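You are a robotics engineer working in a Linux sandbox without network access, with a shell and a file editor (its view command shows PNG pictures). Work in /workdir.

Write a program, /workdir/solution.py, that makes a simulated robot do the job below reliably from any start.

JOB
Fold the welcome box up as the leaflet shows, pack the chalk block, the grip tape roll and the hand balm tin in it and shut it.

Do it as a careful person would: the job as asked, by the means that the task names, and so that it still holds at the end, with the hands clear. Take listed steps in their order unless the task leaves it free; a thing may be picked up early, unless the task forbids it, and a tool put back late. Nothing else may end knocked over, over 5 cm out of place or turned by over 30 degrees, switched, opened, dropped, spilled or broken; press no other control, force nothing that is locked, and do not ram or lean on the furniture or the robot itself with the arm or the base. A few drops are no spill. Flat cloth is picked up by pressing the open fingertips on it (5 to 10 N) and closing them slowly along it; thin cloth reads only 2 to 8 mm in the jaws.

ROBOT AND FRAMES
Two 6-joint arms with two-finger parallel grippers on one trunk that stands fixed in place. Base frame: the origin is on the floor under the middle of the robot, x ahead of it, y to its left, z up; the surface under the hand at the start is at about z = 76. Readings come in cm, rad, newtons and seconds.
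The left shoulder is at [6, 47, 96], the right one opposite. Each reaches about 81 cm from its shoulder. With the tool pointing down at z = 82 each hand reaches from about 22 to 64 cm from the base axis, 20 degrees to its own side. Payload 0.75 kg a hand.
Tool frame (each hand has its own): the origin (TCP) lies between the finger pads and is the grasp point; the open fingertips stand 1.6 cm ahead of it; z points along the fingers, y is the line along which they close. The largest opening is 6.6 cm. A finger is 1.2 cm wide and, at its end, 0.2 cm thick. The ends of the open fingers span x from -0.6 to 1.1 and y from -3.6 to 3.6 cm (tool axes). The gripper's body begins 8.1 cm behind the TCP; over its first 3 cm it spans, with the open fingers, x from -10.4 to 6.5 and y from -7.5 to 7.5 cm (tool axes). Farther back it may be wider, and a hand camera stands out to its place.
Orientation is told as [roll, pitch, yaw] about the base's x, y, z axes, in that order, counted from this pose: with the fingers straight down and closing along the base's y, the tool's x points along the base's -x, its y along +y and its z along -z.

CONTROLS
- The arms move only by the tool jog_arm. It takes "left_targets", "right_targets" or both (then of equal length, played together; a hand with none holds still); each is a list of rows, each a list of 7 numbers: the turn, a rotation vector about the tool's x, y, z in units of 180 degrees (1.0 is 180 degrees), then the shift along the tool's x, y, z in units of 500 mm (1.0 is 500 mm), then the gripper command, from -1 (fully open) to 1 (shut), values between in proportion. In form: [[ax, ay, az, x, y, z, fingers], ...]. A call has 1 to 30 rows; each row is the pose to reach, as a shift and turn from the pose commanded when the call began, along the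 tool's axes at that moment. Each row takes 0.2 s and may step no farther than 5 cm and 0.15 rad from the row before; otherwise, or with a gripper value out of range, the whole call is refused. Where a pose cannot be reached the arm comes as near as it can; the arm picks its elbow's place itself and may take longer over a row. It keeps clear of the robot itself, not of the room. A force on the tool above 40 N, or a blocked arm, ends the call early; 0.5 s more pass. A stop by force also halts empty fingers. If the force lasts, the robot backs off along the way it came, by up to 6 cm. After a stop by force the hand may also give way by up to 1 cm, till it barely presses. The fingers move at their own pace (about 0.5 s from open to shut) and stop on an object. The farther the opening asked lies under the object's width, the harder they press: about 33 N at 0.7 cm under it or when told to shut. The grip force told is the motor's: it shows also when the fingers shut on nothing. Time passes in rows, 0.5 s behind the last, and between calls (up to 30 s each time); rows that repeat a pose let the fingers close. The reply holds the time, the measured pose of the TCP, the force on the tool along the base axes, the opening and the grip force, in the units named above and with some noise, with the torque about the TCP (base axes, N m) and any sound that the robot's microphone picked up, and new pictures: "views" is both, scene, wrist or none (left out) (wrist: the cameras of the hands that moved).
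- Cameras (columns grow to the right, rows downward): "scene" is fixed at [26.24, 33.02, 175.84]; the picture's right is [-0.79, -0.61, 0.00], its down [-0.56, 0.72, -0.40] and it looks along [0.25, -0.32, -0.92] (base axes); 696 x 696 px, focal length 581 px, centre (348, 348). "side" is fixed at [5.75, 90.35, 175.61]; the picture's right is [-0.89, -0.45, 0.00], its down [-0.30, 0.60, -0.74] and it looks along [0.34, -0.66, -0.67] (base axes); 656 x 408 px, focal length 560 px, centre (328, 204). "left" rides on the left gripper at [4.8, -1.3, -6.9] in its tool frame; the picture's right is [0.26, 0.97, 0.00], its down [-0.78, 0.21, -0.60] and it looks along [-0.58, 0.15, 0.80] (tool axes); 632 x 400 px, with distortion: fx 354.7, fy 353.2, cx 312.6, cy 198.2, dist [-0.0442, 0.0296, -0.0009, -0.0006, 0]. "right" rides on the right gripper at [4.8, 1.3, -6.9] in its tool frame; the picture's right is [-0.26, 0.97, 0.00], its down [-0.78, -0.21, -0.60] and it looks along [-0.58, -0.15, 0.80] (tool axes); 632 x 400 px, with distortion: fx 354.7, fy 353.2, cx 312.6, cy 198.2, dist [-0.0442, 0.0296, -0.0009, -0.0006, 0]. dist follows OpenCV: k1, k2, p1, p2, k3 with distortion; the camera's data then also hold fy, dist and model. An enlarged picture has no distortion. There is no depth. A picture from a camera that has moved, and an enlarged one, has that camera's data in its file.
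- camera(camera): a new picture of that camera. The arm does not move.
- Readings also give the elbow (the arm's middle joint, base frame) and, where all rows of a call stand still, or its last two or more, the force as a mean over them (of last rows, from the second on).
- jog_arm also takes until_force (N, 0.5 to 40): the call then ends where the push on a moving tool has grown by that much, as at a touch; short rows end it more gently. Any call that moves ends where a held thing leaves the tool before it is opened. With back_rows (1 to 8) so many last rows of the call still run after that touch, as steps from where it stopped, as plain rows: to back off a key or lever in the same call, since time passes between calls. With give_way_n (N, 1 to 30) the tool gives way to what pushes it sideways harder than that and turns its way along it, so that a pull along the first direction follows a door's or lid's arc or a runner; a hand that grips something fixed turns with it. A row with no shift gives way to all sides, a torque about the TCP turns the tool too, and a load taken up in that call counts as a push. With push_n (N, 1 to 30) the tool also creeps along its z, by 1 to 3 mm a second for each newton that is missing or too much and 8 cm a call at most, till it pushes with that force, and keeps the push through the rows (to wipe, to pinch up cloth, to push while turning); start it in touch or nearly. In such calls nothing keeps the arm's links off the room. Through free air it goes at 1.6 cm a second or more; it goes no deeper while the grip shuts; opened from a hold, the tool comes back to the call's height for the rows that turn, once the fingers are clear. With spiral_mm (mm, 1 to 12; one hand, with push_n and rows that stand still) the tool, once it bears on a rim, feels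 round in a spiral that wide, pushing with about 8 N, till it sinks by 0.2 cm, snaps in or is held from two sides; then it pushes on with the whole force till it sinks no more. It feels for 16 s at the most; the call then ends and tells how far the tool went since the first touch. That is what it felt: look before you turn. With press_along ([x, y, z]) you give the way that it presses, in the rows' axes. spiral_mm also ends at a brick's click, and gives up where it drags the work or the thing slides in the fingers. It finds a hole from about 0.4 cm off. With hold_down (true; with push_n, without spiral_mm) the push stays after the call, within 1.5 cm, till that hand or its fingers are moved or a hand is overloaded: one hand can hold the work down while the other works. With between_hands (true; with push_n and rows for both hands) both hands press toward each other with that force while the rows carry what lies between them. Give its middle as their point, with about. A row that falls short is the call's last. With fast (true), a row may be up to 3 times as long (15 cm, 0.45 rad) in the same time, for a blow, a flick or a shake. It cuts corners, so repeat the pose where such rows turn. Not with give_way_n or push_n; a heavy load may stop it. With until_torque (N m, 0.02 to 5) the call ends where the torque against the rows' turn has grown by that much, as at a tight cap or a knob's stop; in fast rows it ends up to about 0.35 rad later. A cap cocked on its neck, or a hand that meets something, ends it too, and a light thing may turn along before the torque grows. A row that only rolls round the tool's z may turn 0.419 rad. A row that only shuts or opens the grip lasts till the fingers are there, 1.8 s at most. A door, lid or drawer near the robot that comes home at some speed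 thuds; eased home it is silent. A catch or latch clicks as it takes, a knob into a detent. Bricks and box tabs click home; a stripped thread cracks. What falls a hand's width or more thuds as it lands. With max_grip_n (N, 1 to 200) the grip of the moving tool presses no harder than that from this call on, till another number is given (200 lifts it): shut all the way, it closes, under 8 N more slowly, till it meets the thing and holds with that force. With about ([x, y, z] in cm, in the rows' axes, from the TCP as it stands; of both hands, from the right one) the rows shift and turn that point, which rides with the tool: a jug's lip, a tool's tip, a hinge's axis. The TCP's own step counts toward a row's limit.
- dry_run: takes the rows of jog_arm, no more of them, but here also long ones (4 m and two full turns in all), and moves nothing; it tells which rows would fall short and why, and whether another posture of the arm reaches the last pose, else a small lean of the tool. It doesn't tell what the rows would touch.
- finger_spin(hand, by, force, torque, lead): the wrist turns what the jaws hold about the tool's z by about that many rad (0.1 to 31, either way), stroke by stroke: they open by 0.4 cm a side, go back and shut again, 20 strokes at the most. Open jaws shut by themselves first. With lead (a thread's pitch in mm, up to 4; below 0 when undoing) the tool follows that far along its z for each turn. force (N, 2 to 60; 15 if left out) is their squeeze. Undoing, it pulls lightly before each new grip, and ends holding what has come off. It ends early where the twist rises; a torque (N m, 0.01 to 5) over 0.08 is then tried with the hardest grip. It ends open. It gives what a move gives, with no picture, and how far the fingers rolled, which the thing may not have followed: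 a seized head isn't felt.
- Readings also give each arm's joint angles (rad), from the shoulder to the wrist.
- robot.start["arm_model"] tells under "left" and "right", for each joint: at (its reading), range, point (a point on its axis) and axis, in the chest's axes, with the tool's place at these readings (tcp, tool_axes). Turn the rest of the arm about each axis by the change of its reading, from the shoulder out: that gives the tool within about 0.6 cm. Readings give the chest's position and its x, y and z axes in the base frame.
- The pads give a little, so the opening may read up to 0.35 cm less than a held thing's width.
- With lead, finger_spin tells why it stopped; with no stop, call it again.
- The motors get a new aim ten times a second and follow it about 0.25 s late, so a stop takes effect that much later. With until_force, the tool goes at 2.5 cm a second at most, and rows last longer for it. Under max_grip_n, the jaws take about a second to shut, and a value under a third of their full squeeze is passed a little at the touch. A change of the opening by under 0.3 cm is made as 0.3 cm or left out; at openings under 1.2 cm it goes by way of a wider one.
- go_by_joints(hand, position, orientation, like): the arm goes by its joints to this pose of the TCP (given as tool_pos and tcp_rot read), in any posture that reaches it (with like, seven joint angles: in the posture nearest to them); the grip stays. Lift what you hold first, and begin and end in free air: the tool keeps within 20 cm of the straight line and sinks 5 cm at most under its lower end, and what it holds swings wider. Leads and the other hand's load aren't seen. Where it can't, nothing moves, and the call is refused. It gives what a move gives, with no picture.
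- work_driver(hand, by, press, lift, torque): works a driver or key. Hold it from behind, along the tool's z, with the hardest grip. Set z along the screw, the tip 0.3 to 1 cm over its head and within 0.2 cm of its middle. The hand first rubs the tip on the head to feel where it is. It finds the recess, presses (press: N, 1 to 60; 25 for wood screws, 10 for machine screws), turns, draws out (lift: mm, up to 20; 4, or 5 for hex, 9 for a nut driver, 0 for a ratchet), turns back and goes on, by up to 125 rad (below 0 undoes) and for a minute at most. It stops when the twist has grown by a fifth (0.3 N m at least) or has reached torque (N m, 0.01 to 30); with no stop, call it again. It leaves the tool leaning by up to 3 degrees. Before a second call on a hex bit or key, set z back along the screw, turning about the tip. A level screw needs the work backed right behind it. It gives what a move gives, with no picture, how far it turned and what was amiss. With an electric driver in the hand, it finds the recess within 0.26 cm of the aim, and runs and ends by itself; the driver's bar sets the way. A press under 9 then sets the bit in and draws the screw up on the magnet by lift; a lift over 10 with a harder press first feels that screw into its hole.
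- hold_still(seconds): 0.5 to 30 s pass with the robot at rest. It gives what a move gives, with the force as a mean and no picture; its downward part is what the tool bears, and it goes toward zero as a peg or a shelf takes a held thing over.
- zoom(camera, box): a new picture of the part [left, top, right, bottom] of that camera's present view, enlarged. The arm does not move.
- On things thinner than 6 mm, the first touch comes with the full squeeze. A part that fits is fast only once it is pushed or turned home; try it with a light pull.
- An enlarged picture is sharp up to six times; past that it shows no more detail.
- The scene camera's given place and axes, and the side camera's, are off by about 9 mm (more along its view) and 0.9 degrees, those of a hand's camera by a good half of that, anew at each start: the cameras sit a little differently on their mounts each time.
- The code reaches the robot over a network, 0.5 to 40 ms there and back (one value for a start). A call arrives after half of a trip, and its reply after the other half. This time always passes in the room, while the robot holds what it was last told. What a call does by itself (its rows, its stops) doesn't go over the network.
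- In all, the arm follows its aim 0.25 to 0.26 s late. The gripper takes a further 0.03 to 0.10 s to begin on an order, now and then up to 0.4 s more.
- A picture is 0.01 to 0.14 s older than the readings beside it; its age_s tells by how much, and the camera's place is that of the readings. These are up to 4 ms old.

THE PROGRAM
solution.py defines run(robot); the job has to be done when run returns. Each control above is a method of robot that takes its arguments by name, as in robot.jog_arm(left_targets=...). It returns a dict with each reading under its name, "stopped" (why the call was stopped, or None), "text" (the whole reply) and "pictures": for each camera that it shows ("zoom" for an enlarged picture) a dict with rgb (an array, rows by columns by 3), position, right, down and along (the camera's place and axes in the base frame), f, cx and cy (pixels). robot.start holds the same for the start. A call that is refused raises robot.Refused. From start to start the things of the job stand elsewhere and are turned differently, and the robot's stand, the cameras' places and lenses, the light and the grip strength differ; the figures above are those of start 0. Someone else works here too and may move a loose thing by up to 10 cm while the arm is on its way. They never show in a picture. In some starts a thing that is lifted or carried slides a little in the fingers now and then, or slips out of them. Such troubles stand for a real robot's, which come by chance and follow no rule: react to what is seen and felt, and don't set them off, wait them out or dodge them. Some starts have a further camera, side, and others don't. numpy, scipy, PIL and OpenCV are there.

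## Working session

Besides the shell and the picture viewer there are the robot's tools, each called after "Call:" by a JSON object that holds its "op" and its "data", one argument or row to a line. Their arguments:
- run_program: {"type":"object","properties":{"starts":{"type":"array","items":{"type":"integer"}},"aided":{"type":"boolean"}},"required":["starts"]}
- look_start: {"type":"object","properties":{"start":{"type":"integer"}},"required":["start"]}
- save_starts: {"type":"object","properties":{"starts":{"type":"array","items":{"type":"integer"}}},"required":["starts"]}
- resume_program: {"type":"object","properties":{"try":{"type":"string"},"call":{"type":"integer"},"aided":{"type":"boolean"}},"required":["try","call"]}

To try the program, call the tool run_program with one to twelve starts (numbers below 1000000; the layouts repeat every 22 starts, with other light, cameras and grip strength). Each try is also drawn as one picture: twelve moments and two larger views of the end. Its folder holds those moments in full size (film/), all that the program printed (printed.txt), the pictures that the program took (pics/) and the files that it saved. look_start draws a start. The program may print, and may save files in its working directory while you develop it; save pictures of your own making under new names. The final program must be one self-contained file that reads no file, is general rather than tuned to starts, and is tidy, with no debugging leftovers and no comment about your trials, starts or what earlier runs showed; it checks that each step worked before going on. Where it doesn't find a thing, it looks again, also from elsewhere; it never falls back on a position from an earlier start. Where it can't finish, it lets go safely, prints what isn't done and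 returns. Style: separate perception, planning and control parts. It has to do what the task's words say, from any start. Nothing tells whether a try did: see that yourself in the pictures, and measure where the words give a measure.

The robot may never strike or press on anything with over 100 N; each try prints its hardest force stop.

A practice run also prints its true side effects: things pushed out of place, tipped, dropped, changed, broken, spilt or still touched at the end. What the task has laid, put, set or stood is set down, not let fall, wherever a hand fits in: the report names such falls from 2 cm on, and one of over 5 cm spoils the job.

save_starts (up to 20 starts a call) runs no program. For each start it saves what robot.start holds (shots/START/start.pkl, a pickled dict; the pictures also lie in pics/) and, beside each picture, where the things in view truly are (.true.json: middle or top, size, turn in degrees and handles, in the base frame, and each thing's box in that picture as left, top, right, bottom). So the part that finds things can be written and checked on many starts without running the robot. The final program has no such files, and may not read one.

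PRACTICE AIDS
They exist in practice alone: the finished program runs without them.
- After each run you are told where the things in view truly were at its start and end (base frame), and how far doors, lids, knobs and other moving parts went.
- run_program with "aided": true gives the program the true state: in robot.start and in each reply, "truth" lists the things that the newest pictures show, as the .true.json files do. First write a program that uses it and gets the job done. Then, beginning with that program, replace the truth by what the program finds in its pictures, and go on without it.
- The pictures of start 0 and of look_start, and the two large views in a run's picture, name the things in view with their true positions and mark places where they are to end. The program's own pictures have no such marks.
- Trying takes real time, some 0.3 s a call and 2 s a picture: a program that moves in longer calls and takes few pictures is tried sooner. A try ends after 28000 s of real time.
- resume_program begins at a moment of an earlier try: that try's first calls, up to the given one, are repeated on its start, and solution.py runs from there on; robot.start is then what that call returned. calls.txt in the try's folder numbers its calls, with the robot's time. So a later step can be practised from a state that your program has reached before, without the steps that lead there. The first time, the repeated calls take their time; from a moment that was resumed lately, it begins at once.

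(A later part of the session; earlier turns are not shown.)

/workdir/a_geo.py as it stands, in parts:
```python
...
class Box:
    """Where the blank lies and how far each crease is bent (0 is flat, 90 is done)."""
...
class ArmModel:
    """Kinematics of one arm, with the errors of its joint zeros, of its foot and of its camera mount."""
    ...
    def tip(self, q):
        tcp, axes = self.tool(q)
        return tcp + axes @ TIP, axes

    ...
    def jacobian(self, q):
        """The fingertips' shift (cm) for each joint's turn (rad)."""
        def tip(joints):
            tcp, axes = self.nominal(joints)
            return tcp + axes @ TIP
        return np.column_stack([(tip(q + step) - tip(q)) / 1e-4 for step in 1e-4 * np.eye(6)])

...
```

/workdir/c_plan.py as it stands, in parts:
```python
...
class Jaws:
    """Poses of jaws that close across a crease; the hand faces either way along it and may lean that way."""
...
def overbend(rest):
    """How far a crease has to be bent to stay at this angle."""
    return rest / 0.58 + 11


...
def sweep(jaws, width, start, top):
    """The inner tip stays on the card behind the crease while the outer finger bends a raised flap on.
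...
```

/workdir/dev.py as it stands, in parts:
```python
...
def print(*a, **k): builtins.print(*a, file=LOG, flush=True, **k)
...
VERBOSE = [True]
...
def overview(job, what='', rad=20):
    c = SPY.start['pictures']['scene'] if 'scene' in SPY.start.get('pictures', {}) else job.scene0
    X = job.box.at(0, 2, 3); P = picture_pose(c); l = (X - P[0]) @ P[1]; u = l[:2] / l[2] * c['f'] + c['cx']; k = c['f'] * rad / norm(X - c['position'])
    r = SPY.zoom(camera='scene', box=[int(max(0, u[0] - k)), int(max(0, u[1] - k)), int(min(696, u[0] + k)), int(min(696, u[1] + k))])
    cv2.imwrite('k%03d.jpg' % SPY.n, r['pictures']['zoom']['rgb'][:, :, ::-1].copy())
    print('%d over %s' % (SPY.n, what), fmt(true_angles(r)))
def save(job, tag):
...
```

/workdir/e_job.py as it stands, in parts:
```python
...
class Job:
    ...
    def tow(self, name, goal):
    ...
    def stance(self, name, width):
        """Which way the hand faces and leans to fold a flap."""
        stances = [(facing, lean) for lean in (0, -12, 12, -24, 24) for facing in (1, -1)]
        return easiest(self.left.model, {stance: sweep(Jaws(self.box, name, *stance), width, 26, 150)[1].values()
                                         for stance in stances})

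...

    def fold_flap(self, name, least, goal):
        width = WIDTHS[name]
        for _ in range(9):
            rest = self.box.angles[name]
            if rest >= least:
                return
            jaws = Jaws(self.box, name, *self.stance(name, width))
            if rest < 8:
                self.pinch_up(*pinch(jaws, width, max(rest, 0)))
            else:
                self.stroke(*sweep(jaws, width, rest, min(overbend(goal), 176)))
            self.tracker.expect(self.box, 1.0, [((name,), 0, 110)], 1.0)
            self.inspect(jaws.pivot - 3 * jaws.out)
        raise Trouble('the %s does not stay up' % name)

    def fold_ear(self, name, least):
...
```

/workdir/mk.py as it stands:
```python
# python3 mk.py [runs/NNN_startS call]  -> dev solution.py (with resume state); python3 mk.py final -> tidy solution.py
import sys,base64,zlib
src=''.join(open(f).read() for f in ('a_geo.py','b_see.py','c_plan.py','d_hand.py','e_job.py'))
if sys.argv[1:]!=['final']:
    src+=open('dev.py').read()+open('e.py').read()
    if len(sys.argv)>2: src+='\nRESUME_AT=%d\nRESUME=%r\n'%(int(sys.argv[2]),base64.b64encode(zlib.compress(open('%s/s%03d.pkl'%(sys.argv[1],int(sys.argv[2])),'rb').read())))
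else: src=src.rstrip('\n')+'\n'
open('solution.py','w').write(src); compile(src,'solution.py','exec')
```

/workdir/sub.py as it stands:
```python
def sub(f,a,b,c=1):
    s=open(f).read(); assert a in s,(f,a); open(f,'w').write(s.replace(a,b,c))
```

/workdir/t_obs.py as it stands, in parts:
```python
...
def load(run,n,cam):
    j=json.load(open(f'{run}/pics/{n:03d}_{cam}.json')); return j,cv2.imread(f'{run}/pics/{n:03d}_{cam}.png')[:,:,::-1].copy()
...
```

View /tmp/m.png

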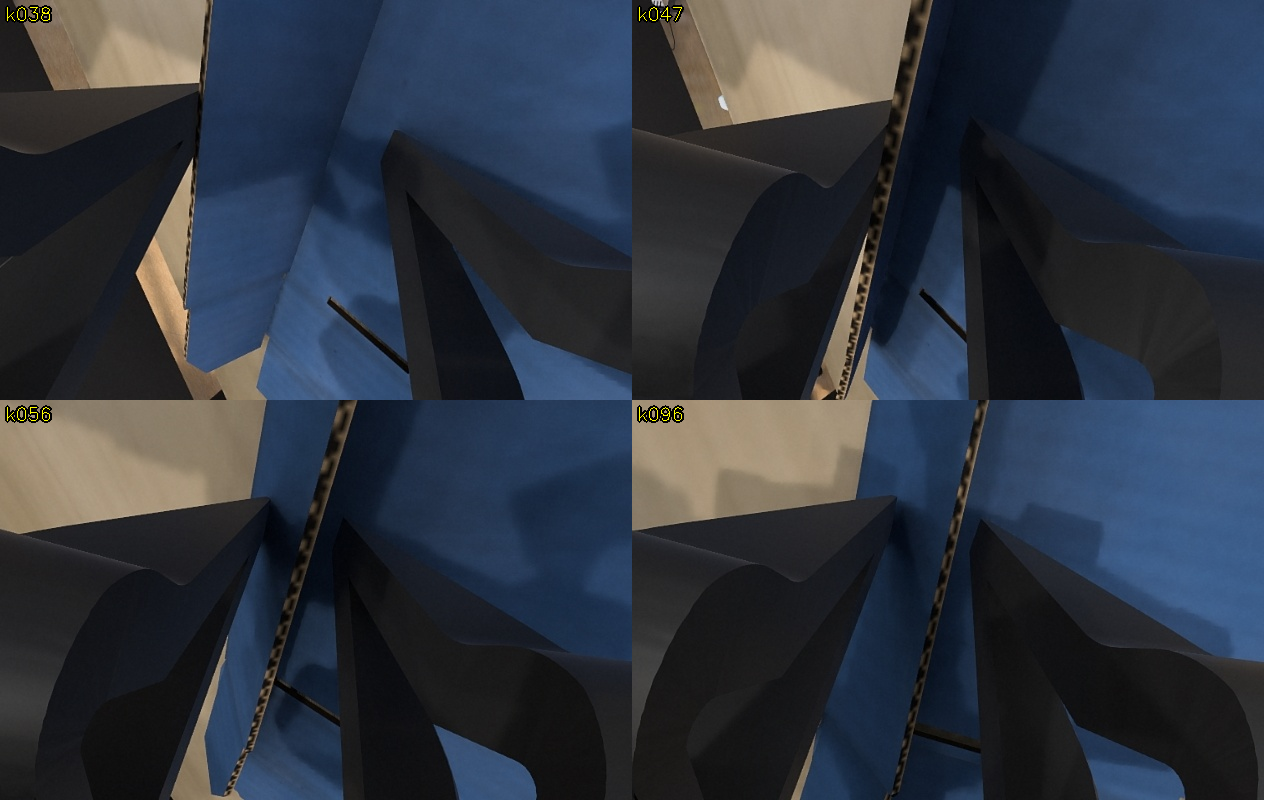

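```bash
cd /workdir && cat a_geo.py
```

```text
"""Fold the welcome box, pack the chalk block, the grip tape roll and the hand balm tin, and shut it."""
import math

import cv2
import numpy as np
from scipy.spatial.transform import Rotation

# ----------------------------------------------------------------------------------------------
# Geometry (cm, degrees unless a name says otherwise)
# ----------------------------------------------------------------------------------------------

UP = np.array([0.0, 0.0, 1.0])
TABLE = 76.0
CARD = 0.3


class Trouble(Exception):
    """A step can't be done."""


def sind(a):
    return math.sin(math.radians(a))


def cosd(a):
    return math.cos(math.radians(a))


def atan2d(y, x):
    return math.degrees(math.atan2(y, x))


def wrap(a):
    return (a + 180) % 360 - 180


def norm(v):
    return float(np.linalg.norm(v))


def unit(v):
    return np.asarray(v, float) / norm(v)


def heading(a):
    return np.array([cosd(a), sind(a), 0.0])


def turn(vector):
    return cv2.Rodrigues(np.array(vector, float))[0]


def turn_vector(matrix):
    return Rotation.from_matrix(matrix).as_rotvec()


def about(axis, degrees):
    return turn(np.asarray(axis, float) * math.radians(degrees))


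def axes_from(z, x):
    z = unit(z)
    x = unit(np.asarray(x, float) - z * (z @ x))
    return np.column_stack([x, np.cross(z, x), z])


def within(polygon, points):
    """Which of the points lie inside the polygon."""
    a = np.asarray(polygon, float)
    b = np.roll(a, -1, 0)
    x, y = points[:, :1], points[:, 1:2]
    rise = np.where(b[:, 1] == a[:, 1], 1.0, b[:, 1] - a[:, 1])
    crossed = ((a[:, 1] > y) != (b[:, 1] > y)) & (x < a[:, 0] + (y - a[:, 1]) * (b[:, 0] - a[:, 0]) / rise)
    return crossed.sum(1) % 2 == 1


# ----------------------------------------------------------------------------------------------
# Model of the box: x to its right, y towards the lid, the origin under the middle of the base
# ----------------------------------------------------------------------------------------------

def mirrored(half):
    return half + [(-x, y) for x, y in reversed(half)]


def blank_pattern():
    """name: (parent, middle of its crease, the way outward, outline), as the blank lies flat."""
    panels = {
        'base': (None, None, None, mirrored([(8.65, -7.16), (8.65, 7.16)])),
        'front': ('base', (0, -7.16), (0, -1), mirrored([(8.8, -7.16), (8.8, -11.47)])),
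        'top': ('front', (0, -11.47), (0, -1), mirrored([(8.4, -11.47), (8.4, -12.14)])),
        'inner': ('top', (0, -12.14), (0, -1), mirrored(
            [(8.4, -12.14), (8.1, -16.22), (6.5, -16.22), (6.33, -16.52), (3.2, -16.52), (3.05, -16.22)])),
        'back': ('base', (0, 7.16), (0, 1), mirrored([(8.65, 7.16), (8.65, 11.47)])),
        'lid': ('back', (0, 11.47), (0, 1), mirrored([(8.3, 11.47), (8.3, 24.8)])),
        'flap': ('lid', (0, 24.8), (0, 1), mirrored([(7.73, 24.8), (6.58, 28.26)])),
    }
    right = {
        'side': ('base', (8.65, 0), (1, 0), [(8.65, -6.9), (12.96, -6.9), (12.96, 6.9), (8.65, 6.9)]),
        'front ear': ('side', (10.9, -6.83), (0, -1),
                      [(9.0, -6.83), (9.0, -12.39), (11.77, -12.39), (12.78, -10.4), (12.78, -6.83)]),
        'back ear': ('side', (10.9, 6.83), (0, 1),
                     [(9.0, 6.83), (9.0, 11.85), (11.8, 11.85), (12.78, 9.85), (12.78, 6.83)]),
        'wing': ('lid', (8.22, 19), (1, 0), [(8.22, 24.05), (11.73, 22.75), (11.73, 15.9), (11.02, 14.55),
                                            (10.33, 13.46), (9.66, 12.73), (8.95, 12.23), (8.22, 12.1)]),
    }
    for side, s in (('left ', -1), ('right ', 1)):
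        for name, (parent, (hx, hy), (ox, oy), outline) in right.items():
            parent = side + parent if parent == 'side' else parent
            panels[side + name] = (parent, (s * hx, hy), (s * ox, oy), [(s * x, y) for x, y in outline])
    return panels


PANELS = blank_pattern()
FLAPS = [name for name in PANELS if name != 'base']


def lineage(name):
    """The flaps whose creases carry this panel, itself included."""
    return [] if name == 'base' else lineage(PANELS[name][0]) + [name]


def carried_by(flaps):
    return [name for name in PANELS if set(flaps) & set(lineage(name))]


class Box:
    """Where the blank lies and how far each crease is bent (0 is flat, 90 is done)."""

    def __init__(self, x, y, yaw, angles=None):
        self.origin, self.yaw = np.array([x, y, TABLE]), float(yaw)
        self.axes = about(UP, yaw)
        self.angles = {**dict.fromkeys(FLAPS, 0.0), **(angles or {})}
        self._placings = {'base': (self.axes, self.origin)}

    def bent(self, angles):
        return Box(*self.origin[:2], self.yaw, {**self.angles, **angles})

    def moved(self, x, y, yaw):
        return Box(x, y, yaw, self.angles)

    def at(self, x, y, z=0.0):
        return self.origin + self.axes @ np.array([x, y, z], float)

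    def placing(self, name):
        """The rotation and the shift that take a point of the flat pattern into the base frame."""
        if name not in self._placings:
            parent, crease, outward, _ = PANELS[name]
            axes, shift = self.placing(parent)
            fold = about([outward[1], -outward[0], 0], self.angles[name])
            pivot = np.array([*crease, CARD / 2])
            self._placings[name] = axes @ fold, shift + axes @ (pivot - fold @ pivot)
        return self._placings[name]

    def on(self, name, x, y, z=CARD / 2):
        axes, shift = self.placing(name)
        return shift + axes @ np.array([x, y, z], float)

    def crease(self, name):
        """A flap's crease: its middle, its axis, and the way that the flap points when it is unbent."""
        parent, crease, outward, _ = PANELS[name]
        axes, _ = self.placing(parent)
        return self.on(parent, *crease), axes @ [outward[1], -outward[0], 0], axes @ [*outward, 0]


# ----------------------------------------------------------------------------------------------
# Model of an arm. A pose is that of the point between the fingertips, where they truly are.
# ----------------------------------------------------------------------------------------------

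DOWN = np.diag([-1.0, 1.0, -1.0])
TIP = np.array([0.27, 0.0, 1.6])
OPEN = 6.6


def spin_y(a):
    c, s = math.cos(a), math.sin(a)
    return np.array([[c, 0, s], [0, 1, 0], [-s, 0, c]])


def spin_z(a):
    c, s = math.cos(a), math.sin(a)
    return np.array([[c, -s, 0], [s, c, 0], [0, 0, 1]])


def picture_pose(picture):
    left, _, right = np.linalg.svd(np.column_stack([picture['right'], picture['down'], picture['along']]))
    return np.array(picture['position'], float), left @ right


class ArmModel:
    """Kinematics of one arm, with the errors of its joint zeros, of its foot and of its camera mount."""

    UPPER, KINK, FORE, HAND = math.hypot(30, 6), math.atan2(6, 30), 30.0, 20.0
    STIFFNESS = np.array([77.0, 130.0, 300.0, 50.0, 60.0, 40.0])  # N m / rad
    WORK = np.array([42.0, 10.0, TABLE])

    def __init__(self, hand, start):
        given = start['arm_model'][hand]
        self.hand, self.side = hand, -1 if hand == 'left' else 1
        self.shoulder = np.array([6.0, -47.0 * self.side, 96.0])
        self.range = np.delete(np.array(given['range'], float), 2, 0)
        self.error = np.zeros(18)
        tcp, axes = self.read_pose(start)
        place, view = picture_pose(start['pictures'][hand])
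        self.mount = axes.T @ (place - tcp), axes.T @ view

    def read_pose(self, reply):
        axes = Rotation.from_euler('xyz', reply[self.hand + '_tcp_rot']).as_matrix() @ DOWN
        return np.array(reply[self.hand + '_tool_pos'], float), axes

    def read_joints(self, reply):
        told = np.delete(np.array(reply[self.hand + '_joint angles'], float), 2)
        finer = self.nominal_joints(*self.read_pose(reply), near=told)
        return finer if finer is not None and np.abs(finer - told).max() < 0.01 else told

    def picture_joints(self, picture, reply):
        """The joints at the moment of a picture, which was taken at about these readings."""
        place, view = picture_pose(picture)
        axes, near = view @ self.mount[1].T, self.read_joints(reply)
        finer = self.nominal_joints(place - axes @ self.mount[0], axes, near)
        return near if finer is None else finer

    def nominal(self, q):
        swing = spin_z(self.side * q[0])
        fore = swing @ spin_y(q[1] + q[2])
        axes = fore @ spin_z(self.side * q[3]) @ spin_y(q[4]) @ spin_z(self.side * q[5])
        elbow = self.shoulder + self.UPPER * (swing @ spin_y(q[1] + self.KINK))[:, 2]
        return elbow + self.FORE * fore[:, 2] + self.HAND * axes[:, 2], axes

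    def nominal_joints(self, tcp, axes, near=None):
        wrist = tcp - self.HAND * axes[:, 2] - self.shoulder
        bend = (wrist @ wrist - self.UPPER ** 2 - self.FORE ** 2) / (2 * self.UPPER * self.FORE)
        if abs(bend) > 1:
            return None
        swing, elbow = math.atan2(wrist[1], wrist[0]), math.acos(bend)
        lift = (math.atan2(math.hypot(*wrist[:2]), wrist[2])
                - math.atan2(self.FORE * math.sin(elbow), self.UPPER + self.FORE * math.cos(elbow)))
        m = (spin_z(swing) @ spin_y(lift + elbow)).T @ axes
        q = np.array([self.side * swing, lift - self.KINK, elbow + self.KINK, self.side * math.atan2(m[1, 2], m[0, 2]),
                      math.acos(np.clip(m[2, 2], -1, 1)), self.side * math.atan2(m[2, 1], -m[2, 0])])
        return q if near is None else near + (q - near + np.pi) % (2 * np.pi) - np.pi

    def tool(self, q, error=None):
        error = self.error if error is None else error
        tcp, axes = self.nominal(q + error[:6])
        foot = turn(error[9:12])
        return foot @ (tcp - self.WORK) + self.WORK + error[6:9], foot @ axes

    def tip(self, q):
        tcp, axes = self.tool(q)
        return tcp + axes @ TIP, axes

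    def camera(self, q, error):
        tcp, axes = self.tool(q, error)
        return tcp + axes @ (self.mount[0] + error[12:15]), axes @ self.mount[1] @ turn(error[15:18])

    def joints(self, tip, axes, near=None):
        """The readings at which the fingertips truly have this pose, or None."""
        foot = turn(self.error[9:12]).T
        tcp = foot @ (tip - axes @ TIP - self.WORK - self.error[6:9]) + self.WORK
        q = self.nominal_joints(tcp, foot @ axes, None if near is None else near + self.error[:6])
        return None if q is None else q - self.error[:6]

    def margin(self, q):
        """How far the nearest joint is from its end, or the elbow from straight (rad)."""
        if q is None:
            return -1.0
        return min((q - self.range[:, 0]).min(), (self.range[:, 1] - q).min(), q[2] - self.KINK - 0.2, q[4] - 0.1)

    def slack(self, q):
        """How far each joint sags under the arm's weight, and the half width of its dead band (rad)."""
        along = self.nominal(q)[1][:, 2] @ heading(math.degrees(self.side * q[0]))
        fore = math.sin(q[1] + q[2]) + 0.35 * along
        upper = 0.55 * math.sin(q[1] + self.KINK) + 0.45 * fore
        return (np.array([0, 0.0018 - 0.0348 * upper, -0.0038 - 0.0022 * fore, 0, 0, 0]),
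                np.array([0.0026, 0.0064 + 0.0175 * upper, 0.0089 - 0.0013 * fore, 0.0031, 0.0041, 0.0028]))

    def jacobian(self, q):
        """The fingertips' shift (cm) for each joint's turn (rad)."""
        def tip(joints):
            tcp, axes = self.nominal(joints)
            return tcp + axes @ TIP
        return np.column_stack([(tip(q + step) - tip(q)) / 1e-4 for step in 1e-4 * np.eye(6)])

    def wind_up(self, q, force):
        """How far the joints' aims have to lead for the fingertips to push with this force (N)."""
        return self.jacobian(q).T @ force / 100 / self.STIFFNESS if np.any(force) else np.zeros(6)
```

```bash
cd /workdir && cat > t_log.py <<'E'
import pickle,sys,numpy as np
exec(open('a_geo.py').read())
np.set_printoptions(precision=2,suppress=True,linewidth=200)
run=sys.argv[1]; import glob
o=pickle.load(open(sorted(glob.glob('runs/%s/o*.pkl'%run))[-1],'rb'))
M={}
for h in o[5]:
    M[h]=ArmModel.__new__(ArmModel); M[h].__dict__.update(o[5][h])
L=pickle.load(open('runs/%s/log.pkl'%run,'rb'))
for l in L:
    if not np.any(l[3]): continue
    m=M[l[0]]; a,A=m.tip(l[5]); b,B=m.tip(l[1])
    J=m.jacobian(l[1]); C=J@np.diag(1/m.STIFFNESS)@J.T/100
    print('F',l[3],'lag',a-b,'tilt %.0f'%np.degrees(np.arccos(-B[2,2])),'dq',(l[5]-l[1])*1000,'band',l[2],'Czz %.3f'%C[2,2],l[6])
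E
python3 t_log.py 034_start0 | head -20
```

```text
F [  2.36  -2.92 -15.  ] lag [ 0.09  0.03 -0.04] tilt 3 dq [-1.15  2.12 -1.38 -1.35 -2.6  -0.33] band [ 1.  1. -1. -1.  1.  1.] Czz 0.072 [-11.2, 8.3, 25.5]
F [  2.36  -2.92 -15.  ] lag [ 0.06  0.07 -0.05] tilt 3 dq [-1.76  3.65 -3.59 -3.34  2.51 -1.19] band [ 1.  1. -1. -1.  1.  1.] Czz 0.072 [-11.5, 9.0, 28.8]
F [  2.36  -2.92 -15.  ] lag [ 0.18 -0.07 -0.17] tilt 37 dq [ -3.31  -1.32   1.77   2.97 -14.91   1.2 ] band [ 1.  1. -1. -1.  1.  1.] Czz 0.101 [-16.1, 13.4, 29.3]
F [  0.   0. -15.] lag [ 0.04  0.05 -0.01] tilt 0 dq [-1.56  4.21 -7.09 -0.47 10.43  1.23] band [ 1.    1.   -1.   -0.23  1.    1.  ] Czz 0.087 [-13.4, 6.1, 26.6]
F [  0.   0. -15.] lag [ 0.02  0.07 -0.16] tilt 41 dq [ -3.78  -2.08   6.29   2.55 -11.68   2.54] band [ 1.  1. -1. -1.  1.  1.] Czz 0.122 [-17.8, 8.9, 30.3]
F [  0.   0. -15.] lag [ 0.04  0.07 -0.15] tilt 41 dq [-2.44 -0.64  4.46  0.21 -9.79  3.34] band [ 1.  1. -1. -1.  1.  1.] Czz 0.122 [-17.3, 8.9, 31.4]
F [  0.   0. -15.] lag [-0.04  0.09 -0.02] tilt 0 dq [-3.31 -0.14  1.3   2.94  0.49 -8.85] band [ 1.    1.   -1.   -0.13  1.    1.  ] Czz 0.092 [-14.0, 6.4, 27.0]
F [  0.    0.  -10.8] lag [-0.    0.07 -0.17] tilt 40 dq [-1.54  5.48 -2.   -0.23  0.14  3.42] band [ 1.  1. -1. -1.  1.  1.] Czz 0.128 [-15.3, 8.8, 25.3]
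F [  0.     0.   -12.32] lag [ 0.26 -0.09 -0.13] tilt 19 dq [ -4.54   0.99  -0.65   6.22 -14.05  -4.79] band [ 1.  1. -1.  1.  1.  1.] Czz 0.115 [-12.8, 6.7, 14.6]
F [ 0.    0.   -8.55] lag [ 0.35 -0.19 -0.09] tilt 31 dq [ -0.48  -4.8    2.51   0.67 -21.81   2.82] band [ 1.  1. -1. -1.  1.  1.] Czz 0.130 [-11.7, 6.4, 8.9]
F [  0.     0.   -14.04] lag [ 0.31 -0.02  0.16] tilt 31 dq [ -4.02 -10.27   5.25   1.1  -15.54   2.38] band [-1. -1.  1.  1. -1. -1.] Czz 0.137 [8.3, -3.7, 11.9]
F [  0.     0.   -11.31] lag [ 0.19 -0.11 -0.08] tilt 21 dq [-0.43  0.99 -1.41  1.25 -8.95  0.75] band [ 1.    1.   -1.    0.88  1.    1.  ] Czz 0.130 [-10.4, 6.6, 13.4]
F [ 0.   0.  -8.5] lag [ 0.28 -0.15 -0.  ] tilt 28 dq [ -1.58  -4.17   1.1    2.67 -14.97   2.51] band [ 1.  1. -1. -1.  1.  1.] Czz 0.141 [-13.1, 8.7, 8.8]
F [  0.     0.   -14.35] lag [ 0.19 -0.01  0.26] tilt 23 dq [ -2.47 -10.19   5.23   1.03  -9.14   3.09] band [-1. -1.  1.  1. -1. -1.] Czz 0.144 [8.4, -3.0, 12.3]
F [  0.     0.   -10.82] lag [ 0.08 -0.16 -0.12] tilt 32 dq [ -2.55  -1.82   1.38   8.46 -12.74   8.26] band [-0.89  1.   -1.    1.    1.   -1.  ] Czz 0.159 [-13.1, 10.0, 11.8]
F [ 0.    0.   -8.18] lag [ 0.15 -0.21 -0.06] tilt 37 dq [ -3.11  -7.73   6.09  10.05 -20.7    3.25] band [ 0.5  1.  -1.   1.   1.  -1. ] Czz 0.169 [-13.2, 10.6, 8.6]
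F [  0.     0.   -14.35] lag [ 0.05 -0.19  0.4 ] tilt 31 dq [ -2.66 -12.67   1.74  11.76  -3.13 -10.05] band [-0.54 -1.    1.   -1.   -1.    1.  ] Czz 0.172 [4.6, -4.8, 14.7]
F [  0.     0.   -10.41] lag [ 0.07 -0.09 -0.08] tilt 32 dq [-3.06 -0.29 -1.25  7.7  -6.41  8.9 ] band [-1.  1. -1.  1.  1. -1.] Czz 0.171 [-7.9, 5.5, 12.9]
F [ 0.   0.  -8.1] lag [ 0.2  -0.19 -0.07] tilt 36 dq [ -3.34  -3.86   0.92   8.6  -15.7    2.18] band [-1.  1. -1.  1.  1. -1.] Czz 0.179 [-14.2, 9.2, 8.8]
F [  0.    0.  -14.6] lag [ 0.09 -0.07  0.51] tilt 29 dq [ -3.99 -13.33   1.     9.8    0.94  -9.08] band [ 1. -1.  1. -1. -1.  1.] Czz 0.181 [4.7, -3.1, 16.3]
```

```bash
cd /workdir
python3 - <<'E'
from sub import sub
sub('e_job.py',"def fold_flap(self, name, least, goal):","def fold_flap(self, name, least, top):")
sub('e_job.py',"sweep(jaws, width, rest, min(overbend(goal), 176))","sweep(jaws, width, rest, top)")
sub('e_job.py',"sweep(Jaws(self.box, name, *stance), width, 26, 150)","sweep(Jaws(self.box, name, *stance), width, 26, 138)")
E
cat > e.py <<'E'
def trial(job):
    VERBOSE[0]=False
    job.fold_flap('left side',70,137); save(job,'ls')
    job.tow('left side',Box(43,32,0)); save(job,'towed')
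    job.fold_flap('right side',70,137); save(job,'rs')
    job.fold_ear('left front ear',65); save(job,'ear'); overview(job)
E
python3 mk.py runs/030_start0 24; cat b_see.py
```

```text
# ----------------------------------------------------------------------------------------------
# Perception
# ----------------------------------------------------------------------------------------------

BLUE = 0.16


def sample(image, pixels, outside=0):
    return cv2.remap(image, pixels[..., 0].astype('f4'), pixels[..., 1].astype('f4'), cv2.INTER_LINEAR,
                     borderMode=cv2.BORDER_CONSTANT, borderValue=outside)


def fill(mask, corners):
    cv2.fillPoly(mask, [np.round(np.asarray(corners) * 16).astype(np.int32)], 1, shift=4)
    return mask


class View:
    """A picture freed of distortion, with its blueness: blue less red, as it is and as a share of the two."""

    def __init__(self, picture):
        self.focal = np.array([picture['f'], picture.get('fy', picture['f'])])
        self.centre = np.array([picture['cx'], picture['cy']])
        self.given = picture_pose(picture)
        lens = np.vstack([np.c_[np.diag(self.focal), self.centre], [0, 0, 1]]), picture.get('dist', np.zeros(5))
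        self.rgb = cv2.undistort(picture['rgb'], *lens)
        self.hidden = (cv2.undistort(np.full(self.rgb.shape[:2], 255, np.uint8), *lens) < 250).astype(np.uint8)
        smooth = cv2.GaussianBlur(self.rgb.astype('f4'), (0, 0), 0.7)
        self.excess = smooth[..., 2] - smooth[..., 0]
        self.blue = self.excess / (smooth[..., 2] + smooth[..., 0] + 12)
        rows, columns = np.indices(self.hidden.shape)
        self.rays = np.dstack([(np.dstack([columns, rows]) - self.centre) / self.focal, np.ones(rows.shape)])

    def project(self, pose, points):
        local = (points - pose[0]) @ pose[1]
        return local[..., :2] / np.maximum(local[..., 2:], 0.1) * self.focal + self.centre

    def hide_fingers(self, pose, tool, opening):
        mask = np.zeros_like(self.hidden)
        corners = [(-0.35, 0, 1.65), (0.9, 0, 1.65), (-0.35, 0.25, 1.65), (0.9, 0.25, 1.65),
                   (-1.6, 0, -5.8), (2.2, 0, -5.8), (-1.6, 3.2, -5.8), (2.2, 3.2, -5.8)]
        for side in (-1, 1):
            points = np.array([(x, side * (opening / 2 + y), z) for x, y, z in corners]) @ tool[1].T + tool[0]
            fill(mask, cv2.convexHull(self.project(pose, points).astype('f4')))
        self.hidden |= cv2.dilate(mask, np.ones((9, 9), np.uint8))


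def borders(name):
    """A panel's borders: the two ends, the way out of the panel, and whether the card is cut there."""
    outline = np.array(PANELS[name][3], float)
    creases = [PANELS[flap][1:3] for flap in FLAPS if name in (flap, PANELS[flap][0])]
    for a, b in zip(outline, np.roll(outline, -1, 0)):
        middle, way = (a + b) / 2, unit([b[1] - a[1], a[0] - b[0]])
        way = -way if within(outline, middle[None] + 0.02 * way)[0] else way
        yield a, b, way, not any(abs(way @ out) > 0.99 and abs((middle - at) @ out) < 0.1 for at, out in creases)


def facets(name):
    """A panel's surfaces: corners, normal, and whether it is printed blue."""
    outline = PANELS[name][3]
    faces = [([(x, y, z) for x, y in outline], (0, 0, up), True) for z, up in ((0, -1), (CARD, 1))]
    faces += [([(*a, 0), (*b, 0), (*b, CARD), (*a, CARD)], (*way, 0), not cut) for a, b, way, cut in borders(name)]
    return [(np.array(corners, float), np.array(normal, float), printed) for corners, normal, printed in faces]


def border_points(name, step=0.4):
    """Rows of x, y, the way out of the panel, and whether the card is cut there."""
    rows = []
    for a, b, way, cut in borders(name):
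        count = int((norm(b - a) - 0.4) / step) + 1 if norm(b - a) > 0.6 else 0
        rows += [(*((a + b) / 2 + unit(b - a) * step * (i - (count - 1) / 2)), *way, cut) for i in range(count)]
    return np.array(rows)


FACETS = {name: facets(name) for name in PANELS}
BORDER_POINTS = {name: border_points(name) for name in PANELS}


def in_front(corners, nearest=1.0):
    """The part of a polygon, given in a camera's frame, that lies before the camera."""
    kept = []
    for a, b in zip(corners, np.roll(corners, -1, 0)):
        if a[2] >= nearest:
            kept.append(a)
        if (a[2] >= nearest) != (b[2] >= nearest):
            kept.append(a + (b - a) * (nearest - a[2]) / (b[2] - a[2]))
    return np.array(kept)


def paint(view, pose, box, names, canvas=None):
    """Draws panels over a canvas that holds, for each pixel, one over its depth and whether it is blue."""
    nearness, blue = [layer.copy() for layer in canvas] if canvas else np.zeros((2, *view.hidden.shape), 'f4')
    size = np.array(view.hidden.shape[::-1])
    for name in names:
        axes, shift = box.placing(name)
        axes, shift = pose[1].T @ axes, (shift - pose[0]) @ pose[1]
        for corners, normal, printed in FACETS[name]:
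            corners, normal = corners @ axes.T + shift, axes @ normal
            offset = corners[0] @ normal
            corners = in_front(corners) if corners[:, 2].min() < 1 else corners
            if offset > -1e-3 or len(corners) < 3:
                continue
            pixels = corners[:, :2] / corners[:, 2:] * view.focal + view.centre
            low, high = np.clip([pixels.min(0), pixels.max(0) + 2], 0, size).astype(int)
            if (high > low).all():
                part = slice(low[1], high[1]), slice(low[0], high[0])
                near = np.clip(view.rays[part] @ normal / offset, 1 / corners[:, 2].max(), 1 / corners[:, 2].min())
                drawn = (fill(np.zeros(near.shape, np.uint8), pixels - low) > 0) & (near > nearness[part])
                nearness[part][drawn], blue[part][drawn] = near[drawn], printed
    return nearness, blue


class Outline:
    """The points of the box's borders at which a camera should see blue end."""

    def __init__(self, view, pose, box, names):
        owners, flat, ways, senses = [], [], [], []
        for name in names:
            points, way, cut = np.split(BORDER_POINTS[name], [2, 4], 1)
            axes, shift = box.placing(name)
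            eye = (pose[0] - shift) @ axes
            cut, end_shows, near = cut[:, 0] > 0, ((eye[:2] - points) * way).sum(1) > 0, CARD * (eye[2] > CARD / 2)
            for chosen, level, sense in ((cut | ~end_shows, near, 1), (~cut & end_shows, CARD - near, 1),
                                         (cut & end_shows, CARD - near, -1)):
                owners += [name] * chosen.sum()
                senses += [sense * (1 if near else -1)] * chosen.sum()
                flat.append(np.c_[points[chosen], np.full(chosen.sum(), level)])
                ways.append(np.c_[way[chosen], np.zeros(chosen.sum())])
        self.names, self.flat = np.array(owners), np.vstack(flat)
        self.alongs = np.cross(np.vstack(ways), UP) * np.array(senses)[:, None]
        points, pixels, normals = self.drawn(view, pose, box)
        nearness, blue = paint(view, pose, box, PANELS)
        track = pixels[:, None] + np.array([-3.5, -1.8, 1.6, 2.4])[:, None] * normals[:, None]
        blue, depth = sample(blue, track), (points - pose[0]) @ pose[1][:, 2]
        keep = ((blue[:, :2] > 0.6).all(1) & (blue[:, 2:] < 0.4).all(1) & (depth > 3)
                & (sample(nearness, pixels[:, None])[:, 0] * (depth - 0.6) < 1))
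        self.names, self.flat, self.alongs = self.names[keep], self.flat[keep], self.alongs[keep]

    def drawn(self, view, pose, box):
        """The points, their pixels and the ways in the picture in which the blue ends."""
        points, alongs = np.zeros_like(self.flat), np.zeros_like(self.flat)
        for name in set(self.names):
            mine, (axes, shift) = self.names == name, box.placing(name)
            points[mine], alongs[mine] = self.flat[mine] @ axes.T + shift, self.alongs[mine] @ axes.T
        pixels = view.project(pose, points)
        along = view.project(pose, points + 0.02 * alongs) - pixels
        return points, pixels, np.c_[along[:, 1], -along[:, 0]] / (np.linalg.norm(along, axis=1, keepdims=True) + 1e-9)


def blue_ends(view, pixels, normals, radii):
    """How far along its normal from each pixel the blue ends, and whether it does within the radius."""
    steps = np.arange(-math.ceil(radii.max()) - 3, math.ceil(radii.max()) + 3.1, 0.5)
    track = pixels[:, None] + steps[None, :, None] * normals[:, None]
    excess, share, blocked = sample(view.excess, track), sample(view.blue, track), sample(view.hidden, track, 1) > 0
    fall, places = excess[:, 4:-8] - excess[:, 8:-4], steps[6:-6]
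    likely = ((share[:, :-12] > BLUE) & (share[:, 10:-2] < 0.08) & ~blocked[:, :-12] & ~blocked[:, 12:]
              & (np.abs(places) <= radii[:, None]) & (fall > 3))
    strength = fall / np.maximum(excess[:, :-12] - excess[:, 10:-2], 6)
    score = likely * np.minimum(strength, 1) * np.exp(-(places / radii[:, None]) ** 2)
    rows, best = np.arange(len(pixels))[:, None], score.argmax(1)[:, None]
    near = np.clip(best + np.arange(-5, 6), 0, len(places) - 1)
    weights = np.maximum(fall[rows, near] - 0.5 * fall[rows, near].max(1, keepdims=True), 0) + 1e-6
    return (places[near] * weights).sum(1) / weights.sum(1), score.max(1) > 0


def likeliest_bend(view, pose, box, choices):
    """Of several settings of the same creases, the one whose drawing is most like the picture."""
    moving = carried_by(choices[0])
    evidence = np.clip((view.blue - 0.08) / 0.1, -1, 1) * (1 - view.hidden)
    rest = paint(view, pose, box, [name for name in PANELS if name not in moving])
    return max(choices, key=lambda angles: (paint(view, pose, box.bent(angles), moving, rest)[1] * evidence).sum())


class TableMap:
    """A picture laid onto the table top as a grid."""

    CELL, CORNER, SHAPE = 0.5, np.array([10.0, -45.0]), (170, 250)
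    PLACES = np.stack(np.indices(SHAPE), -1) * CELL + CORNER

    def __init__(self, view, pose, height=TABLE):
        self.eye = pose[0]
        pixels = view.project(pose, np.dstack([self.PLACES, np.full(self.SHAPE, height)]))
        self.rgb, self.seen = sample(view.rgb, pixels).astype('f4'), sample(view.hidden, pixels, 1) == 0
        self.blue = sample(view.blue, pixels) * self.seen

    @classmethod
    def stamp(cls, box, eye=None):
        """The cells round a box's origin that it covers, from above or as seen from an eye."""
        shape = np.zeros((131, 131), np.uint8)
        for name, (_, _, _, outline) in PANELS.items():
            corners = np.array([box.on(name, x, y) for x, y in outline])
            if eye is not None:
                corners = eye + (corners - eye) * (eye[2] - TABLE) / np.maximum(eye[2] - corners[:, 2:], 2)
            fill(shape, ((corners - box.origin)[:, :2] / cls.CELL + 65)[:, ::-1])
        return shape

    def clutter(self, box):
        """From 0 to 1, how unlike the table round the box each cell looks."""
        tint = cv2.GaussianBlur(np.log(self.rgb + 8), (0, 0), 1)
        tint = np.dstack([tint[..., 0] - tint[..., 1], tint[..., 2] - tint[..., 1], 0.08 * tint[..., 1]])
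        away = np.linalg.norm(self.PLACES - box.origin[:2], axis=2)
        card = cv2.dilate(((self.blue > BLUE) & (away < 33)).astype(np.uint8), np.ones((7, 7), np.uint8)) > 0
        unlike = np.linalg.norm(tint - np.median(tint[self.seen & ~card & (away < 22)], 0), axis=2)
        return np.where(self.seen, np.clip(unlike / 0.04 - 1, 0, 1) * ~card, 0.2).astype('f4')

    def find(self, box, turns, spread=np.inf):
        """The box, turned by one of these angles and shifted by about so much, that best explains the blue."""
        evidence = (self.blue > BLUE).astype('f4') - (self.blue < -0.06)
        strayed = 10 * (np.linalg.norm(self.PLACES - box.origin[:2], axis=2) / spread) ** 2
        best = -np.inf, box
        for yaw in box.yaw + np.asarray(turns):
            shape = self.stamp(box.moved(*box.origin[:2], yaw), self.eye)
            rim = cv2.dilate(shape, np.ones((7, 7), np.uint8)) - shape
            score = cv2.filter2D(evidence, -1, shape.astype('f4') - rim, borderType=cv2.BORDER_CONSTANT) - strayed
            cell = np.unravel_index(score.argmax(), score.shape)
            if score[cell] > best[0]:
                best = score[cell], box.moved(*self.PLACES[cell], yaw)
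        return best[1]


class Tracker:
    """One estimate, with its covariance, of the cameras' and the arms' errors and of the box."""

    PARTS = {'left': slice(0, 18), 'right': slice(18, 36), 'scene': slice(36, 42)}
    POSE, ANGLES, SIZE = slice(42, 45), slice(45, 45 + len(FLAPS)), 45 + len(FLAPS)

    def __init__(self, models, box):
        self.models = models
        joints, mount = [0.03, 0.02, 0.02, 0.06, 0.04, 0.04], [0.45] * 3 + [0.007] * 3
        spread = (joints + [0.01, 0.01, 0.3, 0.005, 0.005, 1e-4] + mount + joints + [0.5, 0.5, 0.3, 0.005, 0.005, 0.01]
                  + mount + [0.9] * 3 + [0.015] * 3 + [2.0, 2.0, 4.0] + [0.05] * len(FLAPS))
        self.state, self.cover = self.holding(np.zeros(self.SIZE), box), np.diag(np.square(spread))
        self.support, self.strayed, self.loose = {}, 0.0, []

    @property
    def box(self):
        return self.box_of(self.state)

    def box_of(self, state):
        return Box(*state[self.POSE], dict(zip(FLAPS, state[self.ANGLES])))

    def holding(self, state, box):
        return np.r_[state[:self.POSE.start], box.origin[:2], box.yaw, [box.angles[name] for name in FLAPS]]

    def doubt(self, name):
        i = self.ANGLES.start + FLAPS.index(name)
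        return math.sqrt(self.cover[i, i])

    def expect(self, box, shift=0.0, loose=(), stirred=0.0):
        """The box should now be like this, give or take a shift and a little at each crease. Each loose entry
        names creases that bend together, and the least and the most that they may stand at."""
        self.state, self.strayed = self.holding(self.state, box), math.hypot(self.strayed, shift)
        self.loose += [entry for entry in loose if entry not in self.loose]
        unknown = [name for names, _, _ in loose for name in names]
        more = [10 if name in unknown else stirred if box.angles[name] > 3 else stirred / 5 for name in FLAPS]
        self.cover += np.diag(np.square([0.0] * self.POSE.start + [shift, shift, 3 * shift] + more))

    def view_of(self, camera, picture, reply=None):
        """A picture, ready for use, with the joints at which a hand's camera took it."""
        view = View(picture)
        view.camera, view.joints = camera, None
        if camera in self.models:
            view.joints = self.models[camera].picture_joints(picture, reply)
            view.hide_fingers(self.pose_of(view), self.models[camera].tool(view.joints), reply[camera + '_grip_width'])
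        return view

    def pose_of(self, view, state=None):
        """Where the camera truly stood; a longer state ends with a wobble of this one picture."""
        state = self.state if state is None else state
        error = state[self.PARTS[view.camera]]
        if view.joints is None:
            place, axes = view.given[0] + error[:3], turn(error[3:]) @ view.given[1]
        else:
            place, axes = self.models[view.camera].camera(view.joints, error)
        wobble = state[self.SIZE:] if len(state) > self.SIZE else np.zeros(6)
        return place + wobble[:3], turn(wobble[3:]) @ axes

    def slopes(self, view, state, names, points, normals):
        """How far each point moves along its normal in the picture for a change of each part of the state."""
        box, pose = self.box_of(state), self.pose_of(view, state)
        local = (points - pose[0]) @ pose[1]
        depth = np.maximum(local[:, 2:], 0.1)
        pull = np.c_[normals, -(normals * local[:, :2]).sum(1, keepdims=True) / depth] * view.focal[0] / depth
        pull = pull @ pose[1].T
        by_camera = -np.c_[pull, np.cross(points - pose[0], pull)]
        slopes = np.zeros((len(points), self.SIZE + 6))
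        slopes[:, self.SIZE:] = by_camera
        for i in range(self.PARTS[view.camera].start, self.PARTS[view.camera].stop):
            place, axes = self.pose_of(view, state + 1e-4 * (np.arange(len(state)) == i))
            small = axes @ pose[1].T
            slopes[:, i] = by_camera @ np.r_[place - pose[0], small[2, 1], small[0, 2], small[1, 0]] / 1e-4
        slopes[:, self.POSE] = np.c_[pull[:, :2], np.radians(np.cross(points - box.origin, pull)[:, 2])]
        for i, flap in enumerate(FLAPS, self.ANGLES.start):
            carried = np.isin(names, carried_by([flap]))
            pivot, axis, _ = box.crease(flap)
            slopes[carried, i] = np.radians(np.cross(points[carried] - pivot, pull[carried]) @ axis)
        return slopes

    def fit(self, view, guess, names, radii):
        """Draws the estimate, from a guess, onto these panels' borders, seeking them within ever fewer pixels."""
        prior, state = np.r_[guess[:self.SIZE], np.zeros(6)], np.r_[guess, np.zeros(6)][:self.SIZE + 6]
        prior[:self.POSE.start] = self.state[:self.POSE.start]
        cover = np.diag(np.r_[np.zeros(self.SIZE), [0.03 ** 2] * 3, [0.0015 ** 2] * 3])
        cover[:self.SIZE, :self.SIZE] = self.cover
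        known = np.linalg.inv(cover)
        for i, widest in enumerate(radii):
            pose, box = self.pose_of(view, state), self.box_of(state)
            if i % 2 == 0:
                outline = Outline(view, pose, box, names)
            if not len(outline.names):
                return state, self.cover, {}
            points, pixels, normals = outline.drawn(view, pose, box)
            slopes = self.slopes(view, state, outline.names, points, normals)
            radius = np.minimum(3 + 3 * np.sqrt(((slopes @ cover) * slopes).sum(1)), widest)
            offsets, found = blue_ends(view, pixels, normals, radius)
            scale, change = np.maximum(radius / 5, 0.7), np.zeros(len(state))
            for _ in range(5):
                weights = found / (4 * (scale ** 2 + (offsets - slopes @ change) ** 2))
                system = known + slopes.T @ (slopes * weights[:, None])
                change = np.linalg.solve(system, slopes.T @ (weights * offsets) - known @ (state - prior))
            state = state + change
        shown = (sample(view.hidden, np.stack([pixels - 4 * normals, pixels + 4 * normals], 1), 1) == 0).all(1)
        met = shown & found & (np.abs(offsets - slopes @ change) < 1.5)
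        self.drawing = pixels, shown, met
        return state, np.linalg.inv(system)[:self.SIZE, :self.SIZE], {
            name: np.array([met[outline.names == name].sum(), shown[outline.names == name].sum()]) for name in PANELS}

    def observe(self, view):
        """Takes a picture in if the estimate can be made to explain it, loose creases included; tells whether."""
        guess, radii = self.state, (45, 32, 22, 14, 9, 6, 4, 3)
        if self.strayed > 0.7:
            turns = np.arange(-1, 1.01, 0.1) * 9 * self.strayed
            guess = self.holding(guess, TableMap(view, self.pose_of(view)).find(self.box, turns, self.strayed))
        if self.loose:
            moving = carried_by([name for names, _, _ in self.loose for name in names])
            guess, radii = self.fit(view, guess, [name for name in PANELS if name not in moving], radii)[0], radii[4:]
            for names, least, most in self.loose:
                choices = [dict.fromkeys(names, angle) for angle in np.arange(least, most + 1, 2.5 / len(names))]
                box = self.box_of(guess)
                box = box.bent(likeliest_bend(view, self.pose_of(view, guess), box, choices))
                guess[:self.SIZE] = self.holding(guess, box)
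        state, cover, self.support = self.fit(view, guess, list(PANELS), radii)
        if not self.borne_out(PANELS, 30) or not all(self.borne_out(carried_by(names), 6) for names, _, _ in self.loose):
            return False
        self.state, self.cover, self.strayed, self.loose = state[:self.SIZE], cover, 0.0, []
        for hand, model in self.models.items():
            model.error = self.state[self.PARTS[hand]].copy()
        return True

    def borne_out(self, names, least):
        """Whether the last picture showed these panels' borders where the estimate has them."""
        met, shown = sum((self.support.get(name, 0) for name in names), np.zeros(2))
        return met >= max(least, 0.55 * shown)
```

Call:
{"op": "resume_program", "data": {
  "try": "runs/030_start0",
  "call": 24,
  "aided": true
}}

```text
start 0: the program ran to its end; ended at 284 s after 79 calls; force stops 0; side effects: none; picture: runs/035_start0/film.png
truly, at the start (base frame, cm): welcome box middle [43.4, 12.1, 76.1], turned -54.0 degrees; chalk block middle [54.4, -19.2, 78.3], turned 165.0 degrees; welcome box inside top [43.6, 12.2, 76.3], turned -54.0 degrees; grip tape roll middle [45.9, -16.3, 78.1], turned 161.0 degrees; hand balm tin middle [37.3, -13.4, 78.1], turned 161.0 degrees; welcome box left front ear middle [29.4, 15.1, 76.1], turned to -0.0 degrees (shut 90.0, open 0.0); welcome box inner wall middle [31.9, 3.6, 76.1], turned to 0.0 degrees (shut 90.0, open 0.0); welcome box wall top middle [33.9, 5.1, 76.1], turned to 0.0 degrees (shut 90.0, open 0.0); goods board middle [45.9, -16.3, 76.4], turned 161.0 degrees; welcome box front wall middle [35.9, 6.6, 76.1], turned to -0.0 degrees (shut 90.0, open 0.0); welcome box right front ear middle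 [42.1, -2.3, 76.1], turned to -0.0 degrees (shut 90.0, open 0.0); welcome box left side middle [37.0, 20.8, 76.1], turned to 0.0 degrees (shut 90.0, open 0.0); table box left latch middle [58.7, -32.7, 87.9], turned to 148.0 degrees (shut 0.0, open 150.0); welcome box right side middle [49.8, 3.4, 76.1], turned to -0.0 degrees (shut 90.0, open 0.0); welcome box left back ear middle [44.5, 26.3, 76.1], turned to 0.0 degrees (shut 90.0, open 0.0); welcome box back wall middle [51.0, 17.6, 76.1], turned to -0.0 degrees (shut 90.0, open 0.0)
truly, at the end (base frame, cm): welcome box middle [36.8, 32.9, 76.1], turned -5.0 degrees; chalk block middle [54.4, -19.2, 78.3], turned 165.0 degrees; welcome box inside top [36.9, 33.0, 76.3], turned -5.0 degrees; grip tape roll middle [45.9, -16.3, 78.1], turned 161.0 degrees; hand balm tin middle [37.3, -13.4, 78.1], turned 161.0 degrees; welcome box left front ear middle [29.3, 26.1, 79.1], turned to 76.9 degrees (shut 90.0, open 0.0); welcome box left side middle [27.4, 33.7, 78.2], turned to 68.4 degrees (shut 90.0, open 0.0); welcome box front wall middle [36.1, 23.6, 76.2], turned to 0.1 degrees (shut 90.0, open 0.0); welcome box wall top middle [35.8, 21.1, 76.2], turned to -0.0 degrees (shut 90.0, open 0.0); welcome box inner wall middle [35.6, 18.7, 76.2], turned to 0.0 degrees (shut 90.0, open 0.0); welcome box left back ear middle [28.2, 42.9, 78.1], turned to -1.2 degrees (shut 90.0, open 0.0); welcome box right front ear middle [45.4, 22.6, 78.2], turned to -0.9 degrees (shut 90.0, open 0.0); welcome box right side middle [46.2, 32.1, 78.2], turned to 70.9 degrees (shut 90.0, open 0.0); welcome box back wall middle [37.6, 42.2, 76.1], turned to -0.0 degrees (shut 90.0, open 0.0); welcome box right back ear middle [47.0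, 41.3, 78.2], turned to -0.9 degrees (shut 90.0, open 0.0); teal t-shirt middle [34.8, -63.5, 79.0], its own corners (two of the hem, then the upper outer ends) [[27.1, -61.5, 76.2], [33.7, -66.4, 76.5], [33.6, -72.1, 76.1], [29.3, -54.6, 76.1]], the middle of its top edge [44.7, -66.0, 76.9], 18% lying open
truly, parts that move: welcome box left front ear turns from 90 (shut) to 0 (open) degrees: -0 at the start, -1.4 to 145.9 on the way, 76.9 at the end; welcome box inner wall turns from 90 (shut) to 0 (open) degrees: 0 at the start, 0 to 0 on the way, 0 at the end; welcome box wall top turns from 90 (shut) to 0 (open) degrees: 0 at the start, 0 to 0 on the way, -0 at the end; welcome box front wall turns from 90 (shut) to 0 (open) degrees: -0 at the start, -0 to 1 on the way, 0.1 at the end; welcome box right front ear turns from 90 (shut) to 0 (open) degrees: -0 at the start, -1 to 0.3 on the way, -0.9 at the end; welcome box left side turns from 90 (shut) to 0 (open) degrees: 0 at the start, 0 to 135.1 on the way, 68.4 at the end; table box left latch turns from 0 (shut) to 150 (open) degrees: 148 at the start, 148 to 148 on the way, 148 at the end; welcome box right side turns from 90 (shut) to 0 (open) degrees: -0 at the start, -0 to 134.6 on the way, 70.9 at the end
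```

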